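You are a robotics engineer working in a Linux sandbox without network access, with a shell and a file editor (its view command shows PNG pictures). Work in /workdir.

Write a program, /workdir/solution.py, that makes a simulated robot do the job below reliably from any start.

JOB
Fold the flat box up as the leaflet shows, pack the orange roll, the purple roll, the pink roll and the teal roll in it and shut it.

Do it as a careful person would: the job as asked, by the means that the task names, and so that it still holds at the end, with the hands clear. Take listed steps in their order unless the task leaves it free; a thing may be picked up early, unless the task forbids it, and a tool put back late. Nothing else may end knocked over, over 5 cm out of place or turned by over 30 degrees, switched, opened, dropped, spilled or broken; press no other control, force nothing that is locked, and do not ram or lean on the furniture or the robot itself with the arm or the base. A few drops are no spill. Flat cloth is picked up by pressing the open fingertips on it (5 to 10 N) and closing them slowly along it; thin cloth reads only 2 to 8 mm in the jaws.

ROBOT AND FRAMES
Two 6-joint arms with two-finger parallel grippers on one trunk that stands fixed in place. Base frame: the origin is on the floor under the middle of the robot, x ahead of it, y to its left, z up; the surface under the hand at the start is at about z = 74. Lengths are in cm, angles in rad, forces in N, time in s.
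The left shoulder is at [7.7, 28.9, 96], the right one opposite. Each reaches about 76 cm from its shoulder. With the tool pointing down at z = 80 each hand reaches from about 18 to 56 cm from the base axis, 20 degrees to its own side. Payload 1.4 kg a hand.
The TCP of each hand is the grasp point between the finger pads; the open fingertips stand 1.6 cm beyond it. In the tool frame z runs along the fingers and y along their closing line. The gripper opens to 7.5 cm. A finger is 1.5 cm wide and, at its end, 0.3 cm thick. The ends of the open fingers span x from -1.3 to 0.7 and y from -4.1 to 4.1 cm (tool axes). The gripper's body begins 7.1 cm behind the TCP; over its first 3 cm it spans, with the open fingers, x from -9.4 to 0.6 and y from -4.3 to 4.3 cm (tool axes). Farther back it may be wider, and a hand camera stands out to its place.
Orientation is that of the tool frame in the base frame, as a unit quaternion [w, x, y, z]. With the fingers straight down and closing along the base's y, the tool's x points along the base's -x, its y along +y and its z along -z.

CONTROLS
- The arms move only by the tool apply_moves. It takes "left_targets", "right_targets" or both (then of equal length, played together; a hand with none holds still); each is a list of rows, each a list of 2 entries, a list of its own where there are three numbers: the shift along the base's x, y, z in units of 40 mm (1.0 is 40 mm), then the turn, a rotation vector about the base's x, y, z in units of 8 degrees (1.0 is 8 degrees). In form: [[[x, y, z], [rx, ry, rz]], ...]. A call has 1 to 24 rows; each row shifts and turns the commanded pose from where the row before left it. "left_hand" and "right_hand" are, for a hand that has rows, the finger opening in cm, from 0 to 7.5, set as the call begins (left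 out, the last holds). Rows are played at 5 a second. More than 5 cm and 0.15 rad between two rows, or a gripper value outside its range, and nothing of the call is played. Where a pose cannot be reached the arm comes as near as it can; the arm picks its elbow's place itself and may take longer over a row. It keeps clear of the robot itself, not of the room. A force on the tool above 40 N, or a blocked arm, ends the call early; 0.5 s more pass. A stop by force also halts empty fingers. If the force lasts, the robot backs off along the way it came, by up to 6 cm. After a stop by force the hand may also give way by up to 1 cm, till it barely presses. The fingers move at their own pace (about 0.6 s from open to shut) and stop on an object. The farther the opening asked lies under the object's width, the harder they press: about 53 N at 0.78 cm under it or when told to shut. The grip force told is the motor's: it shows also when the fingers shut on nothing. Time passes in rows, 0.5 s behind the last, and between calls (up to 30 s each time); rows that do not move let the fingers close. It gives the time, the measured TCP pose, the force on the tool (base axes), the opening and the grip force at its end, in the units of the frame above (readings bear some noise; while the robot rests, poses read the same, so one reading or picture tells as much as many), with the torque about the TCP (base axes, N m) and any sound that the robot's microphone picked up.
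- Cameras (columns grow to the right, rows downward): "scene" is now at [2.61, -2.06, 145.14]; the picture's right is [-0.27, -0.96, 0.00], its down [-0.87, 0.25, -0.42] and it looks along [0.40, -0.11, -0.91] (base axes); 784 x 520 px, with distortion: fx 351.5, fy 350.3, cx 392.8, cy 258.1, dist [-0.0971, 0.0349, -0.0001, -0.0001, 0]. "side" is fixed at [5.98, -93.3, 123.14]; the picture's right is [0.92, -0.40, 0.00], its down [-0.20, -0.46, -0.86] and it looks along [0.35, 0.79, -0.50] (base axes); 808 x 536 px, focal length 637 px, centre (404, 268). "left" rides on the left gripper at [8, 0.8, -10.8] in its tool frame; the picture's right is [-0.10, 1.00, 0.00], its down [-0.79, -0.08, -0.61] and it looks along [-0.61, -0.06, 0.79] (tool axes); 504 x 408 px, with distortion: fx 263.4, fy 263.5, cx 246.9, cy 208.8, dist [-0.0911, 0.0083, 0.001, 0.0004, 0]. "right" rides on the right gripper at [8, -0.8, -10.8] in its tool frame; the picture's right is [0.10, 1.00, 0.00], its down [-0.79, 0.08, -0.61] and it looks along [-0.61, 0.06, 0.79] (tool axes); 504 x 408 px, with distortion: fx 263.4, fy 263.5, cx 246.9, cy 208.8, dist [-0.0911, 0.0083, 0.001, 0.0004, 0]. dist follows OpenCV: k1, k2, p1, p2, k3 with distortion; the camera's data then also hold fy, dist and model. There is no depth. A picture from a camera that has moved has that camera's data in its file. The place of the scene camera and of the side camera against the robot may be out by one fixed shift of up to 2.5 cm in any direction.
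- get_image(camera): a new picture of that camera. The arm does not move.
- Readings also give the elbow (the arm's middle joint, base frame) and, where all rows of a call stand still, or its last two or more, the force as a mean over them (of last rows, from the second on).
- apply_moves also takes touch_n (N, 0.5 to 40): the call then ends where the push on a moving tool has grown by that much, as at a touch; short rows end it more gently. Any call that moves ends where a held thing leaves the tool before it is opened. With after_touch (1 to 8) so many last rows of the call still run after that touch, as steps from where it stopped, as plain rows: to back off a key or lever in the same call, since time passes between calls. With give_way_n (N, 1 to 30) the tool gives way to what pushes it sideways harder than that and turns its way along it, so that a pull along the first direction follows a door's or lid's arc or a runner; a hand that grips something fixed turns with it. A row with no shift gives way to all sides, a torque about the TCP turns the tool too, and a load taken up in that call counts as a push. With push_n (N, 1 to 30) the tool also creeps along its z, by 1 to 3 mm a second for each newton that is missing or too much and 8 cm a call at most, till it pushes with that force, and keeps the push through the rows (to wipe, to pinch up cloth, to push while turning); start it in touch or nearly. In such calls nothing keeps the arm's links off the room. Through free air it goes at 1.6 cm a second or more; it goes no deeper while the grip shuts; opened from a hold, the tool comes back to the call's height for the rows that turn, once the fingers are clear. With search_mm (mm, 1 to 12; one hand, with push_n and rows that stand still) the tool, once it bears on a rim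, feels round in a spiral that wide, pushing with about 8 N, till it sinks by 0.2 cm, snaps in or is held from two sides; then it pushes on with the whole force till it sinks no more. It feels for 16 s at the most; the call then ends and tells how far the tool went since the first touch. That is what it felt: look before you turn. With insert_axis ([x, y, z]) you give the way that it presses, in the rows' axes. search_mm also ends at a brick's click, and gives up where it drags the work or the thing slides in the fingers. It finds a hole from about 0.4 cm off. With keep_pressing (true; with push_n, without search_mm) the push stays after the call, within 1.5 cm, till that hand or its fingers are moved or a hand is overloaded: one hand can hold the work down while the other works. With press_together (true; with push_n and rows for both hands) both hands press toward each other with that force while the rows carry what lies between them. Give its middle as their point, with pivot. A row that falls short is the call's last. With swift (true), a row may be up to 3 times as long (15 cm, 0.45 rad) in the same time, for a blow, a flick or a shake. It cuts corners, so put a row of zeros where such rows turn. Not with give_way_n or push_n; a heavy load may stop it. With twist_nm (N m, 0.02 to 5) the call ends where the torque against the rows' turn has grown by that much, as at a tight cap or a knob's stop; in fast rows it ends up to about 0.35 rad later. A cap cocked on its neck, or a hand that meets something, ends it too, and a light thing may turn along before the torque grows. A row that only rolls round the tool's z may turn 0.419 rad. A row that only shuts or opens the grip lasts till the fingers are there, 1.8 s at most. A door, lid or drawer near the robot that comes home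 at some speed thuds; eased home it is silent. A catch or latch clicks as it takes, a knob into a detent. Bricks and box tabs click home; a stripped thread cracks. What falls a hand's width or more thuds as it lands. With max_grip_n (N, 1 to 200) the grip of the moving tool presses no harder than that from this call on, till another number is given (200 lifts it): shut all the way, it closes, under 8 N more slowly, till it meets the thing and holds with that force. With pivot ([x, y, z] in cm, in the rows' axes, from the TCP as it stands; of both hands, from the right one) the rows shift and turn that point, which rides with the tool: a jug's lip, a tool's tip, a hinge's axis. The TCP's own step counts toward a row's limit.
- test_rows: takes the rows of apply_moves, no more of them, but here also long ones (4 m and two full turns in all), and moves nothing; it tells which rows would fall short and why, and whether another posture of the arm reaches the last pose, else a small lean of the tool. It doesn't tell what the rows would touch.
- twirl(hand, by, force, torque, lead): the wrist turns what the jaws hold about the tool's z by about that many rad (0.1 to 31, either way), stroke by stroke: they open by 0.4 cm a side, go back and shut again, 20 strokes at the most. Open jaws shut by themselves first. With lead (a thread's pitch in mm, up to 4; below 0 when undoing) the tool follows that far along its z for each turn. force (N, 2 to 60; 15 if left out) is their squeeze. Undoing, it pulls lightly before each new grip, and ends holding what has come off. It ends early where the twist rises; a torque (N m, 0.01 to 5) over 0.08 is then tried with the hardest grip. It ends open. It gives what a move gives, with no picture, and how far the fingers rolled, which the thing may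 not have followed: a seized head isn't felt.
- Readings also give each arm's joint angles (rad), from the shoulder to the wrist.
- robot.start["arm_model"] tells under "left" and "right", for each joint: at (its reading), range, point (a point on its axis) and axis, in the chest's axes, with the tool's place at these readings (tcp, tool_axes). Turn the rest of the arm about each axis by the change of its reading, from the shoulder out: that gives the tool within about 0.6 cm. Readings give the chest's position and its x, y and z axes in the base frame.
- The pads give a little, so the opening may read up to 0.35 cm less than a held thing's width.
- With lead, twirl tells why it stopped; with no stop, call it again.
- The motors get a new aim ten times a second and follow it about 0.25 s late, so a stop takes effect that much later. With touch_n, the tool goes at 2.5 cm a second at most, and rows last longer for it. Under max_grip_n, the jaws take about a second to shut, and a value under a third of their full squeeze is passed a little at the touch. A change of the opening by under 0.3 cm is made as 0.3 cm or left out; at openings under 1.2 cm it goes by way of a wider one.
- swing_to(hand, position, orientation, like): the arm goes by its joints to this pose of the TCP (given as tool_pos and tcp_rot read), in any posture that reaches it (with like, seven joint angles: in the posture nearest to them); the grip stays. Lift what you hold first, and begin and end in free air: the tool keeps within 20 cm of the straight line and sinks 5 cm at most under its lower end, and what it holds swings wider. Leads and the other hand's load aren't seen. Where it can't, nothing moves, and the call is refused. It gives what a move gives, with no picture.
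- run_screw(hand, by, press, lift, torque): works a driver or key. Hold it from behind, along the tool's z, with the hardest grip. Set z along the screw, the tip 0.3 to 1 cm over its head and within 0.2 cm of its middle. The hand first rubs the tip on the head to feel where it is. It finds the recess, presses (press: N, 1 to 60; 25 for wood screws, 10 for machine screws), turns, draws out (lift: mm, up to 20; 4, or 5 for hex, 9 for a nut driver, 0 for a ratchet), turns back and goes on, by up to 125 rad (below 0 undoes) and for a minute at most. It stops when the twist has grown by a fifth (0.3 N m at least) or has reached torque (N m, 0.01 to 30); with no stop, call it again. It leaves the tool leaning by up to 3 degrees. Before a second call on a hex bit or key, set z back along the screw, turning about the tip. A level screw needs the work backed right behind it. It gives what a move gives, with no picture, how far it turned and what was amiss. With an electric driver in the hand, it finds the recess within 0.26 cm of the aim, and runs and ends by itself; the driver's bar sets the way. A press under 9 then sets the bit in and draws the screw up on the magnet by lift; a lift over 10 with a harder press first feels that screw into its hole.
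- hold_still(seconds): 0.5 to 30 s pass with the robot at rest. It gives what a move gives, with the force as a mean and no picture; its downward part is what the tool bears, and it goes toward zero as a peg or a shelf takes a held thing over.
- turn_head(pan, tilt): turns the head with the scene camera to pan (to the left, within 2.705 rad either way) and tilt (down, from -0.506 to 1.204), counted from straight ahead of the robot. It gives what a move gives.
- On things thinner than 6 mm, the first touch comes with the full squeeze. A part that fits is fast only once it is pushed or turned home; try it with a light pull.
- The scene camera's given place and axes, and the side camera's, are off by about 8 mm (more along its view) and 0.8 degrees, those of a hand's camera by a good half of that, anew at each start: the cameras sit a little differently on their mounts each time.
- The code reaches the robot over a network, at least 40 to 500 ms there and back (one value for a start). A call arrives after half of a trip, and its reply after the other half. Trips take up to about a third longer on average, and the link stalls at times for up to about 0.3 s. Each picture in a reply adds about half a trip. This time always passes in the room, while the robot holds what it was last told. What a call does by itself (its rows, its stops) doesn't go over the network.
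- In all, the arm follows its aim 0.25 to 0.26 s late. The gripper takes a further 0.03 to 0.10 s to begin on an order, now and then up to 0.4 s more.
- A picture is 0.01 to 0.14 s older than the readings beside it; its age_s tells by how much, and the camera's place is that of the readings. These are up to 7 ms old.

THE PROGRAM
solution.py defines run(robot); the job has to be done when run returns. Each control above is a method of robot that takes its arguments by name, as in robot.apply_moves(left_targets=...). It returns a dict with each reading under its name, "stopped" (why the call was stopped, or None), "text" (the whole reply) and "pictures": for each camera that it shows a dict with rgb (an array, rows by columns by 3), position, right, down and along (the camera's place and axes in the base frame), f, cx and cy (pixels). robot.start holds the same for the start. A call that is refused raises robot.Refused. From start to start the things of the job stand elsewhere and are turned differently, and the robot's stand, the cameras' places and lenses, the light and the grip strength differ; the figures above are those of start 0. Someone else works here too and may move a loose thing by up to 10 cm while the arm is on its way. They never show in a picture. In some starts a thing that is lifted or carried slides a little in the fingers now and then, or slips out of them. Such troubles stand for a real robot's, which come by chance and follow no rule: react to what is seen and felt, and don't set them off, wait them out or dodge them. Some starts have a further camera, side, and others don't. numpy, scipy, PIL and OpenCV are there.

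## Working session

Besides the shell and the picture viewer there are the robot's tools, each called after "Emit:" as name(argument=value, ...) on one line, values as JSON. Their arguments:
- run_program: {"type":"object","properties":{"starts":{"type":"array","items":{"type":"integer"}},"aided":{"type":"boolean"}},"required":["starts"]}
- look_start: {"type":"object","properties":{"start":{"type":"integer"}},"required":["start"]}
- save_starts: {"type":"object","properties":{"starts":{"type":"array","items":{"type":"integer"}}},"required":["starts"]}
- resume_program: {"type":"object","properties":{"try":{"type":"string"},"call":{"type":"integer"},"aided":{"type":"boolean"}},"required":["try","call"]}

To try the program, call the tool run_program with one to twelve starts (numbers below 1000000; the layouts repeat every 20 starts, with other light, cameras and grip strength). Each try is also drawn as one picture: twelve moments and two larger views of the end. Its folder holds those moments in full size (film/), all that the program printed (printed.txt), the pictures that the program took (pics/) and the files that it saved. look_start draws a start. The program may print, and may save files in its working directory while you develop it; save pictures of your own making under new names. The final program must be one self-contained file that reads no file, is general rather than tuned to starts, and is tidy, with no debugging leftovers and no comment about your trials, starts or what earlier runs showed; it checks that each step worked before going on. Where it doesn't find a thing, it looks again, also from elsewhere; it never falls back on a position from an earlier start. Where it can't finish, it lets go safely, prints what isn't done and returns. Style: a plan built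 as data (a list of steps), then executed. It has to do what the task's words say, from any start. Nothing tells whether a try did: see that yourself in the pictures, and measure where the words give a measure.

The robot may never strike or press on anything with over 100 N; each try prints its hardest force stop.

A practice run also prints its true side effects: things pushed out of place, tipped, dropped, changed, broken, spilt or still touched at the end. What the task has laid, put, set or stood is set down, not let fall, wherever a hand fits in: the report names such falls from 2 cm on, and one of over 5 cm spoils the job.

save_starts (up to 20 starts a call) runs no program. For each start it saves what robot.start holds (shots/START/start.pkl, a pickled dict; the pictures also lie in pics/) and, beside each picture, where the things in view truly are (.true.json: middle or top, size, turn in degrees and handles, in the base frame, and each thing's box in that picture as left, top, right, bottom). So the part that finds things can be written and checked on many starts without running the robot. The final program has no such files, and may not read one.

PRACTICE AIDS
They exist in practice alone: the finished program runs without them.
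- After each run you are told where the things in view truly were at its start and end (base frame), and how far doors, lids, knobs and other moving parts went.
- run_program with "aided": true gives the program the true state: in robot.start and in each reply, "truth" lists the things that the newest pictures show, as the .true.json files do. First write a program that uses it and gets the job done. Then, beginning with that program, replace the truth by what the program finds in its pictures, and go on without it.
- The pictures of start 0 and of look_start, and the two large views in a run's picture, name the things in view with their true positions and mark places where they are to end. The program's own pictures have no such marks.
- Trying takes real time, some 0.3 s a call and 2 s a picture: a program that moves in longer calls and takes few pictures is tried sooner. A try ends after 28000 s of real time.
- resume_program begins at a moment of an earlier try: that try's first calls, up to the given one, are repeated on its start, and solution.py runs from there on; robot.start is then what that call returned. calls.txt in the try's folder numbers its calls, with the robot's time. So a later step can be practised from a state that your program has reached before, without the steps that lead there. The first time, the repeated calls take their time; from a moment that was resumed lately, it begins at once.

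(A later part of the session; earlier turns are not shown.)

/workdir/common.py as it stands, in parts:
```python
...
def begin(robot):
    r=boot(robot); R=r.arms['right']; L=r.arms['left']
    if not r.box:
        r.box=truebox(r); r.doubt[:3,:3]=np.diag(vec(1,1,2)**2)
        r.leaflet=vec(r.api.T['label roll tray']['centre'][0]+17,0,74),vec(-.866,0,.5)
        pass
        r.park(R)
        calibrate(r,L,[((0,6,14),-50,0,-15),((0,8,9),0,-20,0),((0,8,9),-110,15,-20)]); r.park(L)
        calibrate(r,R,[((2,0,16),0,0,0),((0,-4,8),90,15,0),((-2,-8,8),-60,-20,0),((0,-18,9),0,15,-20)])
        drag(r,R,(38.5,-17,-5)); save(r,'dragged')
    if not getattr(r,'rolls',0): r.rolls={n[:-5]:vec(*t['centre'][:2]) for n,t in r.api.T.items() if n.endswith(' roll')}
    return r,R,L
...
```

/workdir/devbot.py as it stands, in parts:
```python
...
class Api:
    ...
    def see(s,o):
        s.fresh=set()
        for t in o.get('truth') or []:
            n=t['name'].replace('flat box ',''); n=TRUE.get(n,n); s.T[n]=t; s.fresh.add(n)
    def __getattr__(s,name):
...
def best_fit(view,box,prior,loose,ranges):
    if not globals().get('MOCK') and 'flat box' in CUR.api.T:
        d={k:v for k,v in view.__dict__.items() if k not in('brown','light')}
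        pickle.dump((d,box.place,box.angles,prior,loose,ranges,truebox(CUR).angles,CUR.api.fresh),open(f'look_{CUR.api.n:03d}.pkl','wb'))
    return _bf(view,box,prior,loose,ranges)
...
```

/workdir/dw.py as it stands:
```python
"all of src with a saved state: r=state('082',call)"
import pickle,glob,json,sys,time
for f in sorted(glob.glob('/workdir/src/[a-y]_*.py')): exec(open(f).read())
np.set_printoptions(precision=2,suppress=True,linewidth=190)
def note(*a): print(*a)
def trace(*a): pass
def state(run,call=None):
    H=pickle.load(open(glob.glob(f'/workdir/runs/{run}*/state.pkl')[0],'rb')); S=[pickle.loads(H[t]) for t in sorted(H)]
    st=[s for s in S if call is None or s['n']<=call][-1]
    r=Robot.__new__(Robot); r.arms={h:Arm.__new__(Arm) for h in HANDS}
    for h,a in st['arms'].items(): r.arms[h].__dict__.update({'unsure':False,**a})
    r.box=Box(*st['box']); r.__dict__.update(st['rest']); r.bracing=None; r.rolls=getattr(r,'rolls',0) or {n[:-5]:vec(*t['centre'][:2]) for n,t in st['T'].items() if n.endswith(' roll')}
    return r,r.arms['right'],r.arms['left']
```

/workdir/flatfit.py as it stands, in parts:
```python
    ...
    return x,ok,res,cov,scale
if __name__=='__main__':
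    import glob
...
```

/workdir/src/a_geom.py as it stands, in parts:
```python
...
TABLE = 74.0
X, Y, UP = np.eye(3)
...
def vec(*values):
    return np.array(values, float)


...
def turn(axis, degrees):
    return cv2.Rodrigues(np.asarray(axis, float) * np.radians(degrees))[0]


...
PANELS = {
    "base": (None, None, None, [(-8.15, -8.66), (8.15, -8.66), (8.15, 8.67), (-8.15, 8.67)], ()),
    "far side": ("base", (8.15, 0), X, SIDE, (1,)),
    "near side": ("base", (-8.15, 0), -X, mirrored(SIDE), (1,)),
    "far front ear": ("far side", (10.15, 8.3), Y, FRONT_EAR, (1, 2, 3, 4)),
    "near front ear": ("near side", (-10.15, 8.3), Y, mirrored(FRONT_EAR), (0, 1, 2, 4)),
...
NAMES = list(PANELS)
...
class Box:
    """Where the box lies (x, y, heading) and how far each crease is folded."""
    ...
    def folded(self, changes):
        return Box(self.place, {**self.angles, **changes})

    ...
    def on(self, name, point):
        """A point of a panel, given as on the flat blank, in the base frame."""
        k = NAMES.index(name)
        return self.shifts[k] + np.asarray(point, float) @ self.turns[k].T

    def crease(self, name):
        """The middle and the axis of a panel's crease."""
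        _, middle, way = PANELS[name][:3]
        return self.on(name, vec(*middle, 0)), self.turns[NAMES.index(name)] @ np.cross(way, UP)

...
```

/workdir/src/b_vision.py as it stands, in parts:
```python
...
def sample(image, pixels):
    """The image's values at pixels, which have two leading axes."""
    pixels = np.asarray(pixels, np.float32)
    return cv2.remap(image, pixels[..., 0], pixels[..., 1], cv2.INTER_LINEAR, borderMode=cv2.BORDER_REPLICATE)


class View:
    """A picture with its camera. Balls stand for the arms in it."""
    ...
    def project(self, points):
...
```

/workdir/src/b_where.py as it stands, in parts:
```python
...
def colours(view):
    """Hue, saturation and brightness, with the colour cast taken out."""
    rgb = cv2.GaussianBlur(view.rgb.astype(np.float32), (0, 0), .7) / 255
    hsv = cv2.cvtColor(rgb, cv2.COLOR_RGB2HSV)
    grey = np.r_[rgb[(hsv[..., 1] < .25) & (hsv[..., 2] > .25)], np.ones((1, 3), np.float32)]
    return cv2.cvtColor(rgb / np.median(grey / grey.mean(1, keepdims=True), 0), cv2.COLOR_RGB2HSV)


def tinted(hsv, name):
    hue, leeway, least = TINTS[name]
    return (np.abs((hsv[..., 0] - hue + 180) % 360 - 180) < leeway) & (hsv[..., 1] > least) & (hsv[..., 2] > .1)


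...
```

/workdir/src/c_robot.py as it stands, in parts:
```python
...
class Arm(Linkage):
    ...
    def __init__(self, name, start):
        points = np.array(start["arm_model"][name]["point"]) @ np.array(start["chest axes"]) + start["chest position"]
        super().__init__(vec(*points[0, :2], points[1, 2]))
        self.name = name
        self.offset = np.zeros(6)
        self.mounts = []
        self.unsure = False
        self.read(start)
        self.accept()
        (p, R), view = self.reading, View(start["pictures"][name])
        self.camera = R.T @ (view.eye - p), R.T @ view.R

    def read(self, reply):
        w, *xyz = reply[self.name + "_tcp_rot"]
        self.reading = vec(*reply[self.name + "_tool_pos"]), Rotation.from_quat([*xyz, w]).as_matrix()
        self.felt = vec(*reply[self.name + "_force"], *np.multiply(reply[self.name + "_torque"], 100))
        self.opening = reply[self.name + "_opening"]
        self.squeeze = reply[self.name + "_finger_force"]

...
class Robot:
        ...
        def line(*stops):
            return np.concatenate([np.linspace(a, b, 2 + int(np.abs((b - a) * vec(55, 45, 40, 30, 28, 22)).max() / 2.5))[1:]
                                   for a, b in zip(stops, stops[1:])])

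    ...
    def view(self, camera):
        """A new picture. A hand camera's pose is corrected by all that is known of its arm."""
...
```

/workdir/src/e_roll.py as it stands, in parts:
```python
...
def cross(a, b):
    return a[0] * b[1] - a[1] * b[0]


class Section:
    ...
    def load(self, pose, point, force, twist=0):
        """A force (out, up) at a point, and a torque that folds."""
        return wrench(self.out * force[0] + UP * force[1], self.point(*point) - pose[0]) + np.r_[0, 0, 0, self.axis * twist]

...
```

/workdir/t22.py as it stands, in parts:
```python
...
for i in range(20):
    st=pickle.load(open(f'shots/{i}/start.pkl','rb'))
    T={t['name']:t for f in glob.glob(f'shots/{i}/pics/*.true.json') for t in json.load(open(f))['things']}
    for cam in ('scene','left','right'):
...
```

View /workdir/v/m.png

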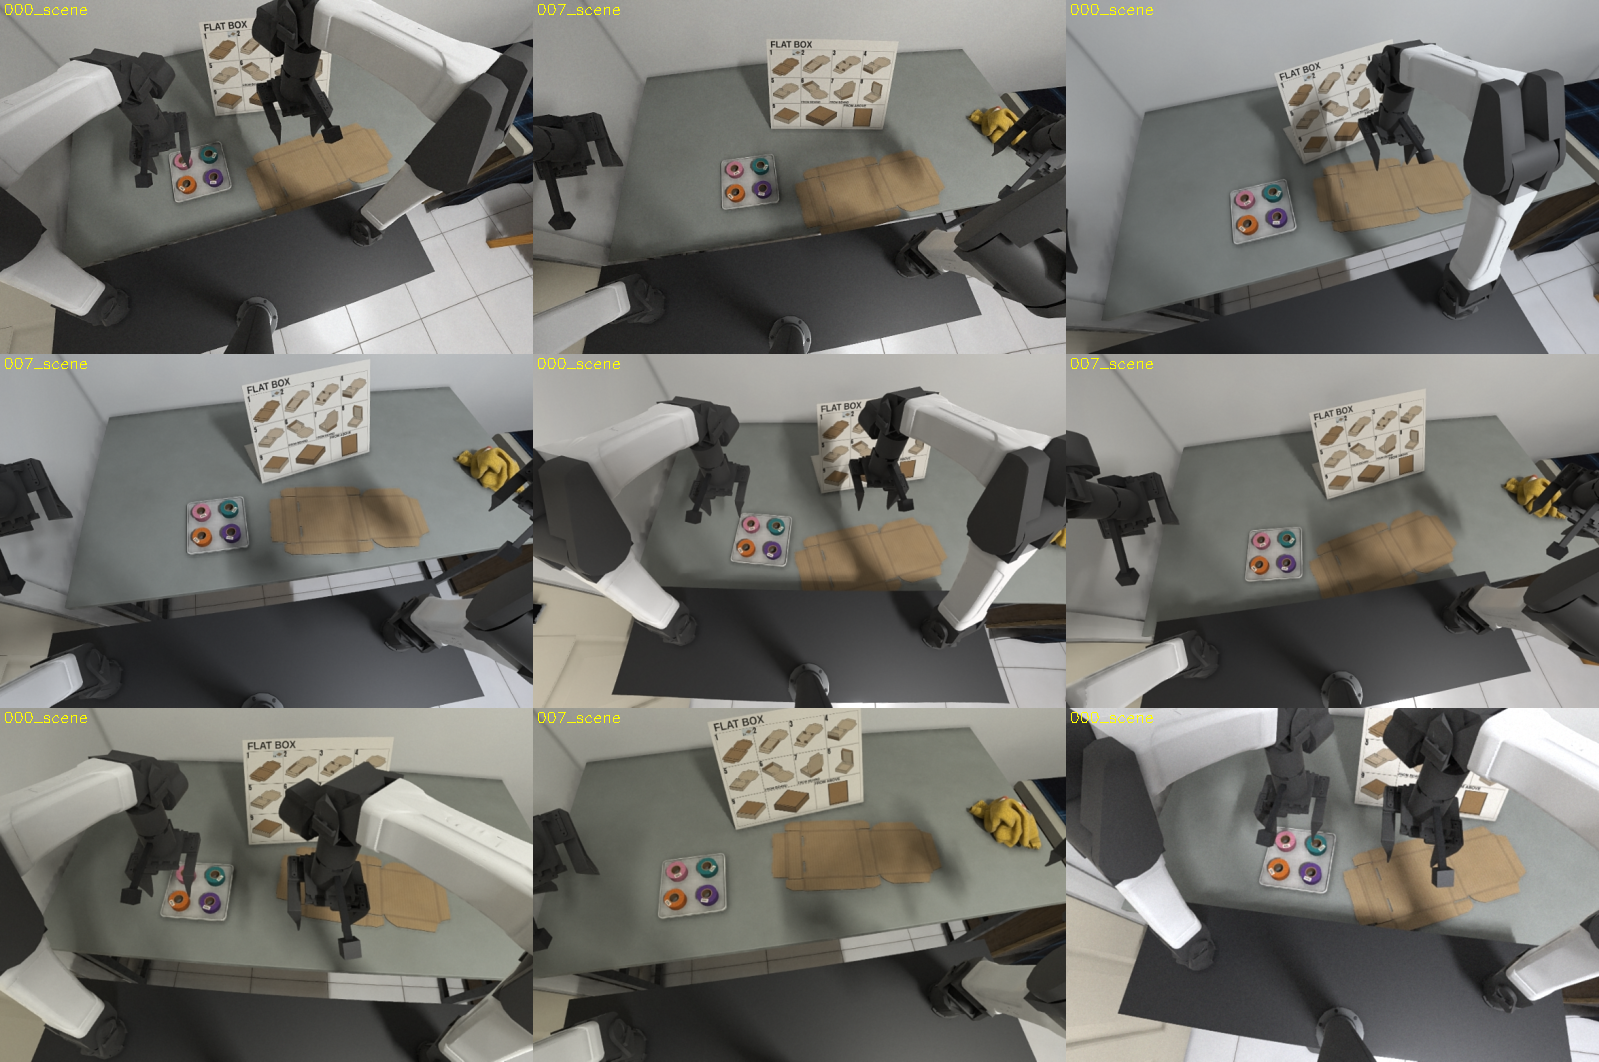

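```bash
cd /workdir && cat >> src/b_where.py <<'E'


CELL = .5
MAP = np.stack(np.meshgrid(np.arange(10, 90, CELL), np.arange(-90, 50, CELL), TABLE, indexing="ij"), -1)[:, :, 0]
HIDDEN = MAP[..., 0] < 20       # the robot's own plate hides this much of the table


def from_above(view, image):
    """An image of the scene camera as a map of the table's plane."""
    return sample(image.astype(np.float32), view.project(MAP))


def best_match(evidence, shapes, headings):
    """Where a stencil gathers most evidence, and what share of the best possible. shapes gives its weighted outlines at a heading."""
    best, half = (-np.inf, None), 70
    for heading in headings:
        stencil = np.zeros((2 * half + 1,) * 2, np.float32)
        for weight, outline in shapes(heading):
            cv2.fillPoly(stencil, [np.int32((outline[:, 1::-1] / CELL + half) * 16)], weight, shift=4)
        scores = cv2.filter2D(np.float32(evidence), -1, stencil, borderType=cv2.BORDER_CONSTANT) / np.abs(stencil).sum()
        cell = np.unravel_index(scores.argmax(), scores.shape)
        best = max(best, (scores[cell], vec(*MAP[cell][:2], heading)), key=lambda pair: pair[0])
    return best


def find_box(view, known=None):
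    """The flat blank, or the box in a known shape and near a known place; None if it is not seen."""
    def shapes(heading):
        box = Box((*(known.place[:2] if known else (0, 0)), heading), known and known.angles)
        for name in NAMES:
            corners = box.on(name, np.pad(PANELS[name][3], ((0, 0), (0, 1)))) - view.eye
            yield 1, view.eye + corners * (TABLE - view.eye[2]) / corners[:, 2:] - box.origin

    evidence = (2 * from_above(view, tinted(colours(view), "card")) - 1) * ~HIDDEN
    share, place = best_match(evidence, shapes, known.place[2] + np.arange(-44, 45, 2) if known else np.arange(-180, 180, 2))
    return Box(place, known and known.angles) if share > .3 else None


def find_leaflet(view):
    """The middle of the leaflet's foot and the level way that it faces; None if it is not seen."""
    def shapes(heading):
        for weight, front, back, half in ((-1, -3, 9, 20.5), (1, 0, 9, 17.5)):
            corners = [(front, -half, 0), (front, half, 0), (back, half + 1, 0), (back, -half - 1, 0)]
            yield weight, np.array(corners) @ turn(UP, heading).T

    hsv = colours(view)
    bright, card = from_above(view, hsv[..., 2]), from_above(view, tinted(hsv, "card"))
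    paper = cv2.morphologyEx(bright, cv2.MORPH_CLOSE, np.ones((5, 5)))
    table = cv2.morphologyEx(cv2.medianBlur(paper, 5), cv2.MORPH_OPEN, np.ones((15, 101)))
    warm = from_above(view, (np.abs(hsv[..., 0] - 45) < 35) & (hsv[..., 1] > .04))
    evidence = (2 * cv2.morphologyEx(warm, cv2.MORPH_CLOSE, np.ones((3, 3))) - 1) * (1 - card) * ~HIDDEN
    globals().update(EV=evidence, BR=bright)
    share, place = best_match(evidence, shapes, np.arange(-40, 41, 2))
    return (vec(*place[:2], TABLE), -turn(UP, place[2]) @ X, share) if share > .2 else None
E
cat > t25.py <<'E'
from dw import *
def scenes():
    for f in sorted(glob.glob('runs/*/scene.pkl')):
        d,T=pickle.load(open(f,'rb')); v=View.__new__(View); v.__dict__.update(d)
        s=cv2.GaussianBlur(v.rgb.astype(np.float32),(0,0),.7); v.brown,v.light=s[...,0]-s[...,2],s.mean(-1); yield f[5:-10],v,T
def shots(I):
    for i in I:
        st=pickle.load(open(f'shots/{i}/start.pkl','rb')); T={t['name']:t for f in glob.glob(f'shots/{i}/pics/*.true.json') for t in json.load(open(f))['things']}
        yield f'shot{i}',View(st['pictures']['scene']),T
if __name__=='__main__':
    import dw,dv
    ims=[]
    for n,v,T in list(scenes())+list(shots(range(10,20))):
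        t=time.time(); b=find_box(v); L=find_leaflet(v); tb=T['flat box']; tr=vec(*tb['centre'][:2],(tb['yaw']+360)%360-180)
        print(n,tr,b and b.place-tr,T['label roll tray']['centre'][:2],L and (L[0][:2],round(np.degrees(np.arctan2(-L[1][1],-L[1][0]))),round(L[2],2)),round(time.time()-t,1))
        im=from_above(v,v.rgb)[:,:,::-1].astype('u1').copy(); ev=np.repeat((dw.EV*120+128).astype('u1')[:,:,None],3,2).copy()
        if L:
            a=[(L[0]+np.cross(UP,L[1])*s-MAP[0,0])[1::-1]/CELL for s in(-17.5,17.5)]
            cv2.line(im,tuple(np.int32(a[0])),tuple(np.int32(a[1])),(0,0,255),1)
        ims.append(np.hstack([im[::-1,::-1][20:,10:-10],ev[::-1,::-1][20:,50:-50]]))
    cv2.imwrite('v/m.png',np.vstack([np.hstack(ims[k:k+4]) for k in range(0,20,4)]))
E
python3 t25.py
```

```text
098_start0 [ 30.7 -24.7   5. ] [1.3 2.2 1. ] [40.0, 7.5] (array([ 60.5, -14. ]), -10, np.float32(0.63)) 0.9
098_start1 [ 42.7 -26.   -6. ] [-0.2 -0.5  0. ] [45.0, 7.5] (array([ 63.5, -25.5]), 14, np.float32(0.69)) 1.0
098_start2 [ 27.7 -13.9  14. ] [-0.2 -2.1  0. ] [35.5, 15.1] (array([ 58. , -23.5]), 10, np.float32(0.68)) 1.0
098_start3 [ 50.1 -17.1  -6. ] [ 0.4 -0.9  0. ] [45.0, 22.5] (array([67. , -6.5]), 8, np.float32(0.54)) 1.0
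098_start4 [ 32.6 -15.   23. ] [ 2.4 -1.   1. ] [35.2, 15.8] (array([ 58.5, -15. ]), 0, np.float32(0.66)) 1.0
098_start5 [ 32.9 -13.7 -16. ] [-2.4  1.2  0. ] [34.5, 17.4] (array([ 51., -10.]), 10, np.float32(0.67)) 1.0
098_start6 [ 32.9 -22.8  16. ] [2.6 0.3 2. ] [35.3, 8.6] (array([ 57. , -20.5]), 0, np.float32(0.61)) 1.0
098_start7 [ 26.1 -20.5   9. ] [-0.1 -0.5  1. ] [30.3, 15.6] (array([ 53.5, -18.5]), -6, np.float32(0.66)) 1.0
098_start8 [ 42.6 -22.8   5. ] [ 1.4 -0.2  1. ] [39.4, 3.9] (array([ 68., -24.]), -2, np.float32(0.53)) 1.0
098_start9 [ 43.9 -13.4  10. ] [-0.4 -2.1  2. ] [45.3, 19.9] (array([ 63., -13.]), 6, np.float32(0.66)) 1.0
shot10 [ 32.1 -17.1  13. ] [ 0.4 -0.4  1. ] [35.0, 12.5] (array([ 52.5, -87.5]), 26, np.float32(0.49)) 1.0
shot11 [ 40.1 -27.1   0. ] [-0.1 -1.9  0. ] [45.0, 4.2] (array([ 71.5, -29. ]), -2, np.float32(0.54)) 1.0
shot12 [ 36.2 -30.8   5. ] [-2.2  0.3  1. ] [40.2, 8.5] (array([ 29.5, -66. ]), 40, np.float32(0.5)) 1.0Traceback (most recent call last):
  File "/workdir/t25.py", line 15, in <module>
    print(n,tr,b and b.place-tr,T['label roll tray']['centre'][:2],L and (L[0][:2],round(np.degrees(np.arctan2(-L[1][1],-L[1][0]))),round(L[2],2)),round(time.time()-t,1))
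                                ~^^^^^^^^^^^^^^^^^^^
KeyError: 'label roll tray'
```

View /workdir/v/m.png

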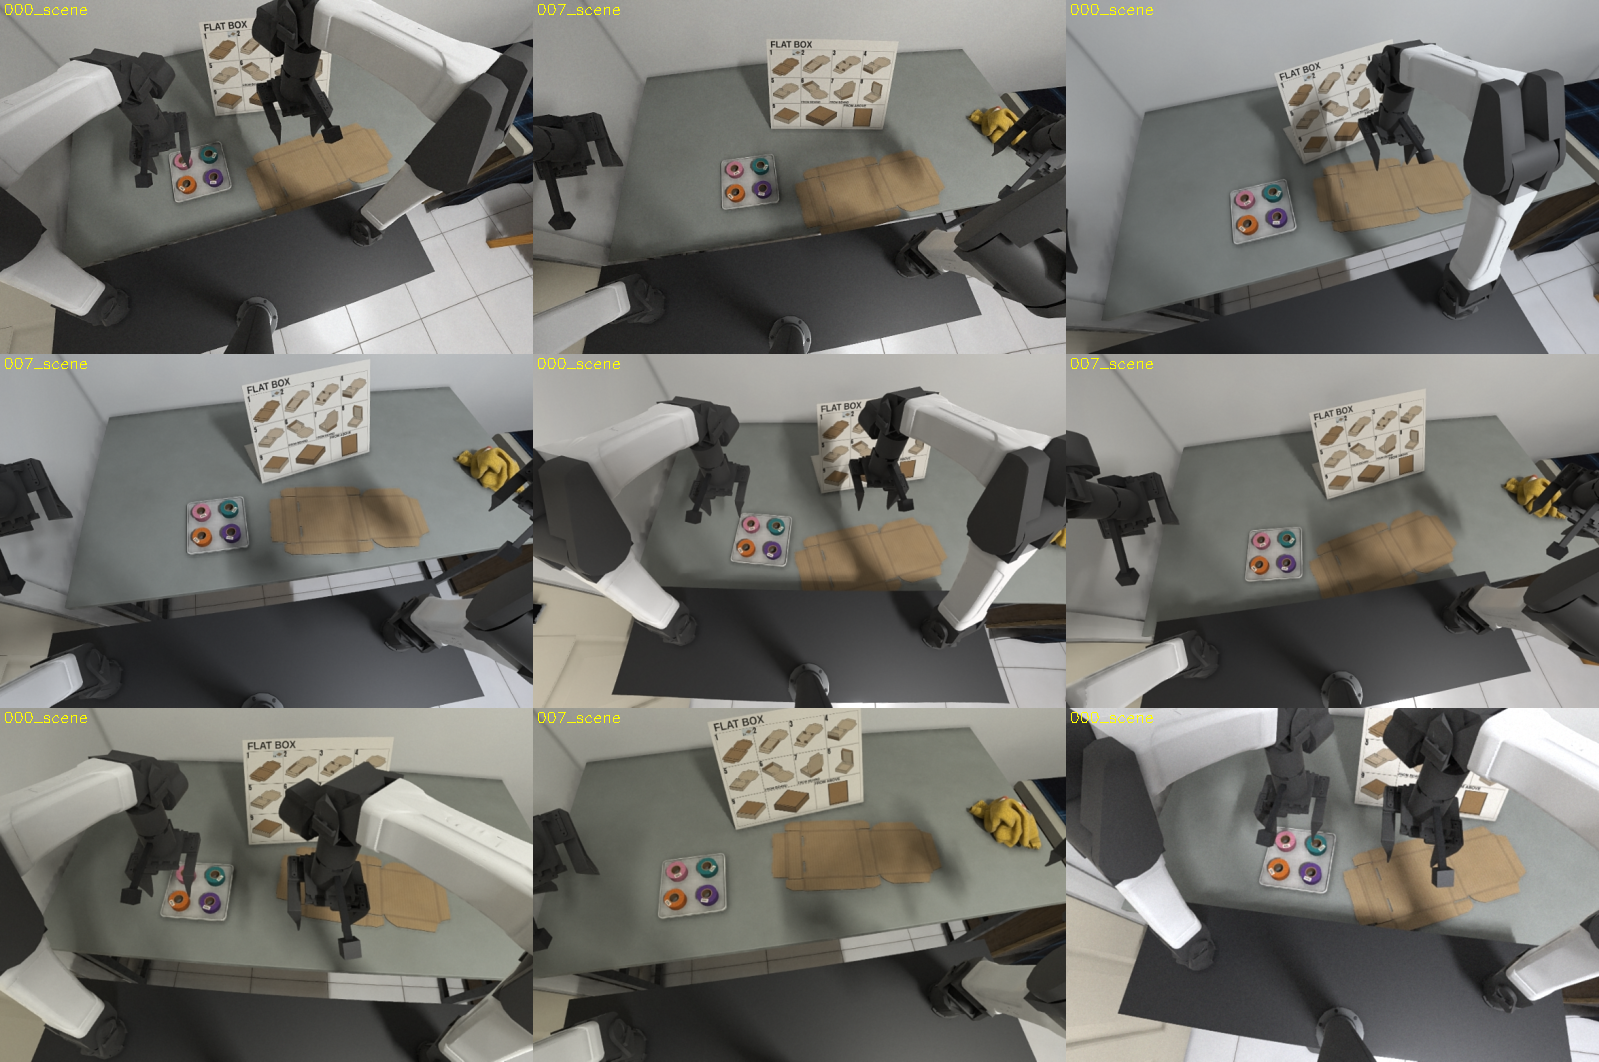

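```bash
cd /workdir && sed -i "s/T\['label roll tray'\]\['centre'\]\[:2\]/T.get('label roll tray',{}).get('centre')/" t25.py && python3 t25.py | tail -7
```

```text
shot13 [ 35.3 -24.7  -3. ] [ 3.2 -0.3 -1. ] None (array([ 74.5, -19. ]), -26, np.float32(0.45)) 0.7
shot14 [ 35.2 -19.3 -33. ] [-0.2 -0.7 -1. ] [35.2, 9.4, 74.6] (array([ 73.5, -17.5]), -26, np.float32(0.53)) 0.7
shot15 [ 34.8 -27.  -36. ] [-2.8  0.5 -4. ] [35.3, 8.2, 74.6] (array([ 55.5, -21.5]), 6, np.float32(0.59)) 0.7
shot16 [ 33.8 -32.7   5. ] [0.2 0.7 1. ] None (array([ 67.5, -23.5]), -2, np.float32(0.57)) 0.7
shot17 [ 43. -21.   7.] [0. 0. 1.] None (array([ 63., -18.]), -18, np.float32(0.57)) 0.7
shot18 [ 39.5 -10.4  -7. ] [-0.5 -1.6  1. ] [39.8, 18.4, 74.6] (array([ 35.5, -76. ]), -36, np.float32(0.55)) 0.7
shot19 [ 33.9 -22.4  18. ] [ 1.6 -1.6  0. ] [40.2, 8.3, 74.6] (array([ 74.5, -39. ]), 18, np.float32(0.5)) 0.7
```

View /workdir/v/m.png

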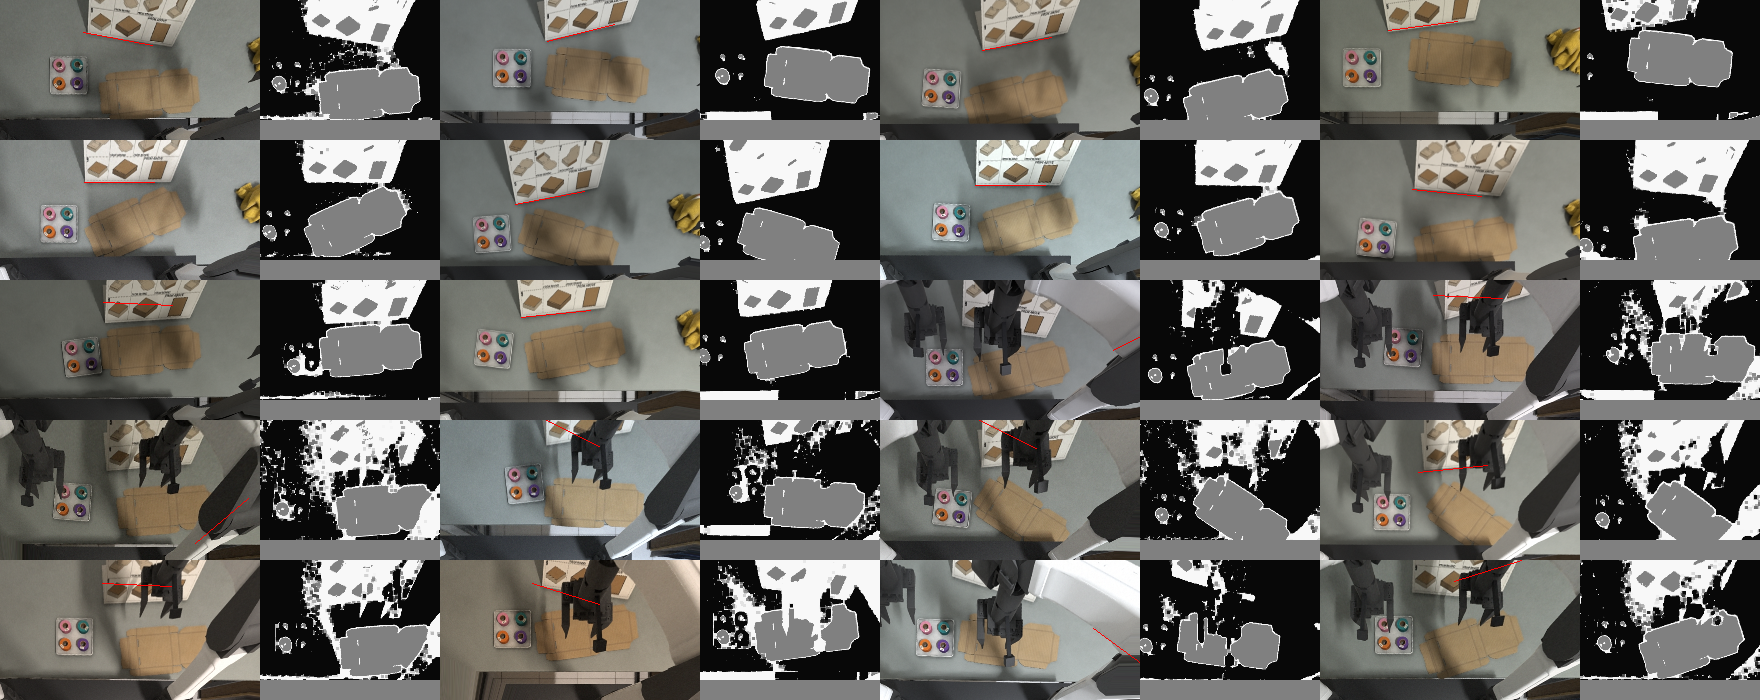

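```bash
cd /workdir && python3 - <<'E'
s=open('src/b_where.py').read()
i=s.index('def find_leaflet')
s=s[:i]+'''def find_leaflet(view):
    """The middle of the leaflet's foot and the level way that it faces; None if it is not seen."""
    def shapes(heading):
        for weight, front, half in ((-1, -4, 25), (1, 0, 21.5)):
            corners = [(front, -half, 0), (front, half, 0), (7, half + 1, 0), (7, -half - 1, 0)]
            yield weight, np.array(corners) @ turn(UP, heading).T

    hsv = colours(view)
    bright = cv2.morphologyEx(from_above(view, hsv[..., 2]), cv2.MORPH_CLOSE, np.ones((3, 3)))
    bright = np.clip(8 * np.log(bright / np.median(bright[30:110, 60:240]) + .01) - 1.3, -1, 1)
    cream = cv2.blur(from_above(view, (np.abs(hsv[..., 0] - 45) < 35) & (hsv[..., 1] > .04)), (3, 3))
    evidence = np.minimum(bright, 2 * cream - .6) * (1 - from_above(view, tinted(hsv, "card"))) * ~HIDDEN
    globals().update(EV=evidence)
    share, place = best_match(evidence, shapes, np.arange(-40, 41, 2))
    return (vec(*place[:2], TABLE), -turn(UP, place[2]) @ X, share) if share > .2 else None


def table_edge(view):
    """How near the robot the table is seen to come."""
    light = np.log(from_above(view, view.light) + 20)[:50, 80:230]
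    steps = [np.quantile(np.abs(band[2:] - band[:-2]), .35, axis=1) for band in
             (cv2.warpAffine(light, np.float32([[1, 0, 0], [slope, 1, -75 * slope]]), light.shape[::-1], borderMode=cv2.BORDER_REPLICATE)
              for slope in (-.03, -.015, 0, .015, .03))]
    return MAP[1 + np.flatnonzero(np.max(steps, 0) > .06).max(initial=18), 0, 0]
'''
open('src/b_where.py','w').write(s)
E
sed -i 's/(-17.5,17.5)/(-21.5,21.5)/; s/round(time.time()-t,1))/table_edge(v))/' t25.py && python3 t25.py | cut -c1-150
```

```text
098_start0 [ 30.7 -24.7   5. ] [1.3 2.2 1. ] [40.0, 7.5, 74.6] (array([ 60.5, -21. ]), -6, np.float32(0.65)) 25.0
098_start1 [ 42.7 -26.   -6. ] [-0.2 -0.5  0. ] [45.0, 7.5, 74.6] (array([ 64.5, -30.5]), 14, np.float32(0.66)) 24.5
098_start2 [ 27.7 -13.9  14. ] [-0.2 -2.1  0. ] [35.5, 15.1, 74.6] (array([ 60. , -29.5]), 14, np.float32(0.62)) 23.5
098_start3 [ 50.1 -17.1  -6. ] [ 0.4 -0.9  0. ] [45.0, 22.5, 74.6] (array([ 67.5, -12. ]), 10, np.float32(0.49)) 24.5
098_start4 [ 32.6 -15.   23. ] [ 2.4 -1.   1. ] [35.2, 15.8, 74.6] (array([ 59., -20.]), 0, np.float32(0.66)) 26.5
098_start5 [ 32.9 -13.7 -16. ] [-2.4  1.2  0. ] [34.5, 17.4, 74.6] (array([ 52.5, -15. ]), 14, np.float32(0.67)) 22.0
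098_start6 [ 32.9 -22.8  16. ] [2.6 0.3 2. ] [35.3, 8.6, 74.6] (array([ 58.5, -25.5]), 2, np.float32(0.54)) 26.5
098_start7 [ 26.1 -20.5   9. ] [-0.1 -0.5  1. ] [30.3, 15.6, 74.6] (array([ 55. , -24.5]), -2, np.float32(0.48)) 24.5
098_start8 [ 42.6 -22.8   5. ] [ 1.4 -0.2  1. ] [39.4, 3.9, 74.6] (array([ 60., -30.]), 4, np.float32(0.57)) 25.0
098_start9 [ 43.9 -13.4  10. ] [-0.4 -2.1  2. ] [45.3, 19.9, 74.6] (array([ 64., -18.]), 8, np.float32(0.69)) 25.0
shot10 [ 32.1 -17.1  13. ] [ 0.4 -0.4  1. ] [35.0, 12.5, 74.6] (array([89.5, -4.5]), 0, np.float32(0.3)) 24.5
shot11 [ 40.1 -27.1   0. ] [-0.1 -1.9  0. ] [45.0, 4.2, 74.6] (array([ 65.5, -25.5]), 40, np.float32(0.34)) 25.0
shot12 [ 36.2 -30.8   5. ] [-2.2  0.3  1. ] [40.2, 8.5, 74.6] (array([ 68., -27.]), 40, np.float32(0.44)) 22.0
shot13 [ 35.3 -24.7  -3. ] [ 3.2 -0.3 -1. ] None (array([ 78.5, -30. ]), 38, np.float32(0.35)) 27.0
shot14 [ 35.2 -19.3 -33. ] [-0.2 -0.7 -1. ] [35.2, 9.4, 74.6] (array([ 78., -25.]), 40, np.float32(0.42)) 24.0
shot15 [ 34.8 -27.  -36. ] [-2.8  0.5 -4. ] [35.3, 8.2, 74.6] (array([ 67. , -23.5]), 40, np.float32(0.51)) 22.0
shot16 [ 33.8 -32.7   5. ] [0.2 0.7 1. ] None (array([ 75., -29.]), 40, np.float32(0.48)) 24.5
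shot17 [ 43. -21.   7.] [0. 0. 1.] None (array([ 67.5, -16.5]), 34, np.float32(0.33)) 24.5
shot18 [ 39.5 -10.4  -7. ] [-0.5 -1.6  1. ] [39.8, 18.4, 74.6] (array([ 27.5, -17.5]), -6, np.float32(0.29)) 23.5
shot19 [ 33.9 -22.4  18. ] [ 1.6 -1.6  0. ] [40.2, 8.3, 74.6] (array([ 72., -23.]), 24, np.float32(0.46)) 25.0
```

View /workdir/v/m.png

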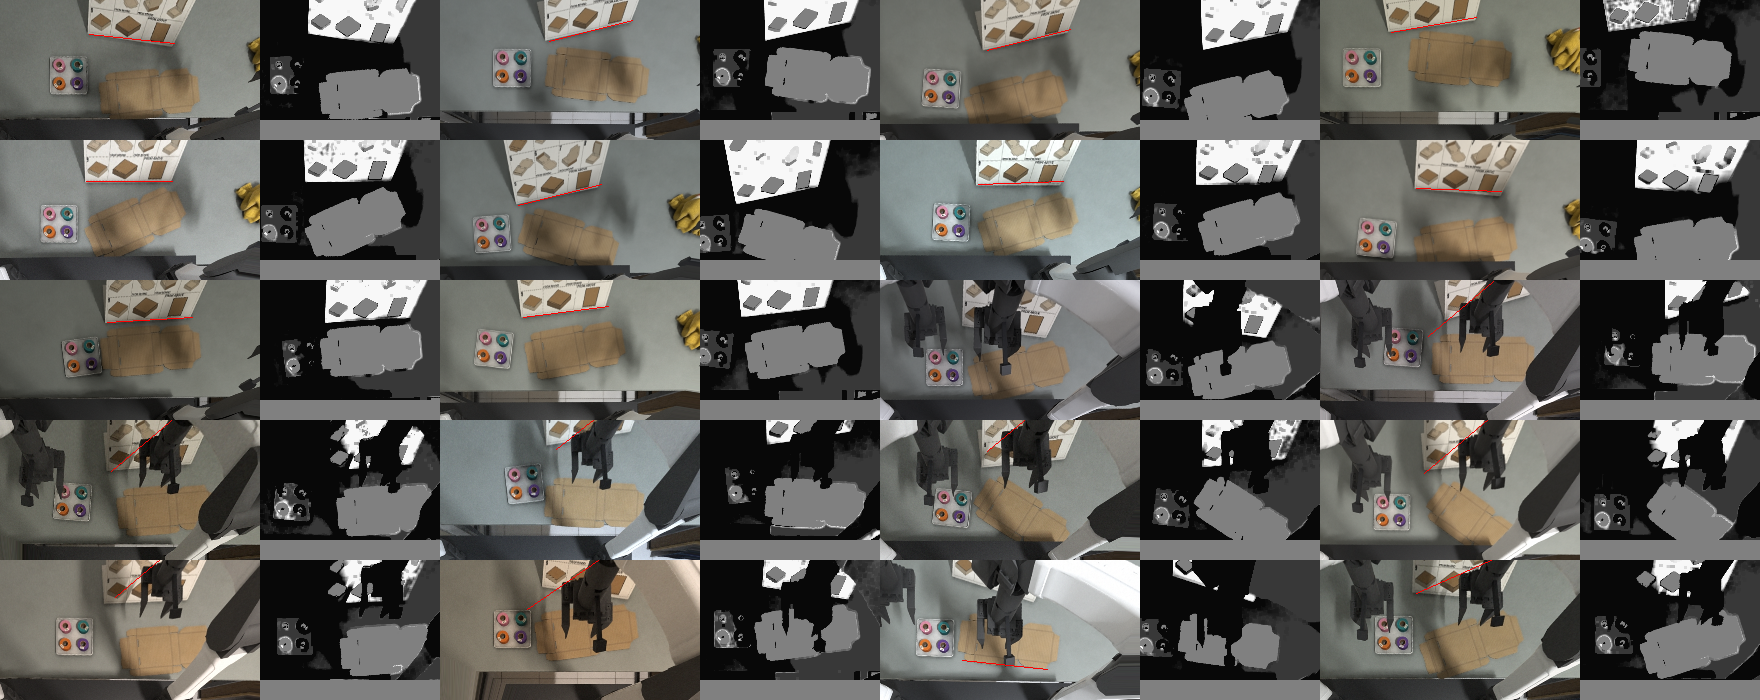

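```bash
cd /workdir && cat > t26.py <<'E'
from dw import *
import os
rng=np.random.default_rng(1); out=[]
fs=[f for f in sorted(glob.glob('runs/0[6-9]*/look_*.pkl')) if int(f[5:8])>=63]
print(len(fs))
part=int(sys.argv[1])
for f in fs[part::2]:
    d,place,ang,prior,loose,ranges,T,fresh=pickle.load(open(f,'rb'))
    v=View.__new__(View); v.__dict__.update(d); s=cv2.GaussianBlur(v.rgb.astype(np.float32),(0,0),.7); v.brown,v.light=s[...,0]-s[...,2],s.mean(-1)
    box=Box(place,T)
    log=open(os.path.dirname(f)+'/log.txt').read().split('\n'); n=int(f[-7:-4])
    who=next((l.split()[1].split(':')[0] for l in log if l[:1].isdigit() and int(l.split()[0])>n),'?')
    p=v.eye+v.R[:,2]*20
    cands=[c for c in ('far side','near side','far wing','near wing','flap','inner wall','far front ear','near front ear','far back ear','near back ear') if c in fresh]
    if not cands or v.size[0]>600: continue
    c=min(cands,key=lambda c:np.linalg.norm(box.crease(c)[0]-p)+ (0 if ('ear' in c)==(who=='fold_ear') else 30))
    if who not in('plant_thumb','take_edge','fold_ear'): continue
    g=T[c]+rng.uniform(-10,10)
    fit=best_fit(v,box.folded({c:g}),prior,{k:3. for k in loose if k!=c},{c:(max(-2,g-25),g+25)})
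    print(f[5:8],n,who,c,round(T[c]),'err',round(fit.box.angles[c]-T[c]),'sd',round(fit.spreads[c],1),fit.agree,fit.count,flush=True)
E
(OMP_NUM_THREADS=1 timeout 500 python3 t26.py 0 > /tmp/a0.txt &  OMP_NUM_THREADS=1 timeout 500 python3 t26.py 1 > /tmp/a1.txt; wait); cat /tmp/a0.txt /tmp/a1.txt | python3 -c "
import sys,re,collections
D=collections.defaultdict(list)
for l in sys.stdin:
    m=re.match(r'(\d+) (\d+) (\w+) (.*) (-?\d+) err (-?\d+) sd (\S+)',l)
    if m: D[m[4],m[3]].append((int(m[5]),int(m[6])))
for k in sorted(D): print(*k,' '.join(f'{a}:{e:+d}' for a,e in sorted(D[k])))"
```

```text
far back ear fold_ear -9:+7
far front ear fold_ear -9:+13 -9:+14
far side plant_thumb 77:-3 82:-2 85:-4
far wing plant_thumb 0:+3 0:+5 0:+5 0:+6 0:+6 0:+6 0:+6 1:+1 1:+1 1:+4 1:+5 4:+4 6:-2 7:+0 77:-1 78:-2
far wing take_edge 16:-15 16:-12 16:+1
flap plant_thumb 0:-4 0:-3 0:-3 0:-2 0:-2 0:-1 0:+0 0:+0 0:+1 0:+3 0:+16 0:+23 82:-3 93:-3
flap take_edge 0:-1 0:+0 19:-1 19:-1 19:+0 19:+5
inner wall plant_thumb -1:+0 -1:+1 -1:+1 0:+1 0:+1 0:+1 0:+2 0:+3 1:-1 2:-2
inner wall take_edge -1:-2 -1:-2 -1:-1 3:-1
near front ear fold_ear -4:+1
near wing fold_ear 0:-2
```

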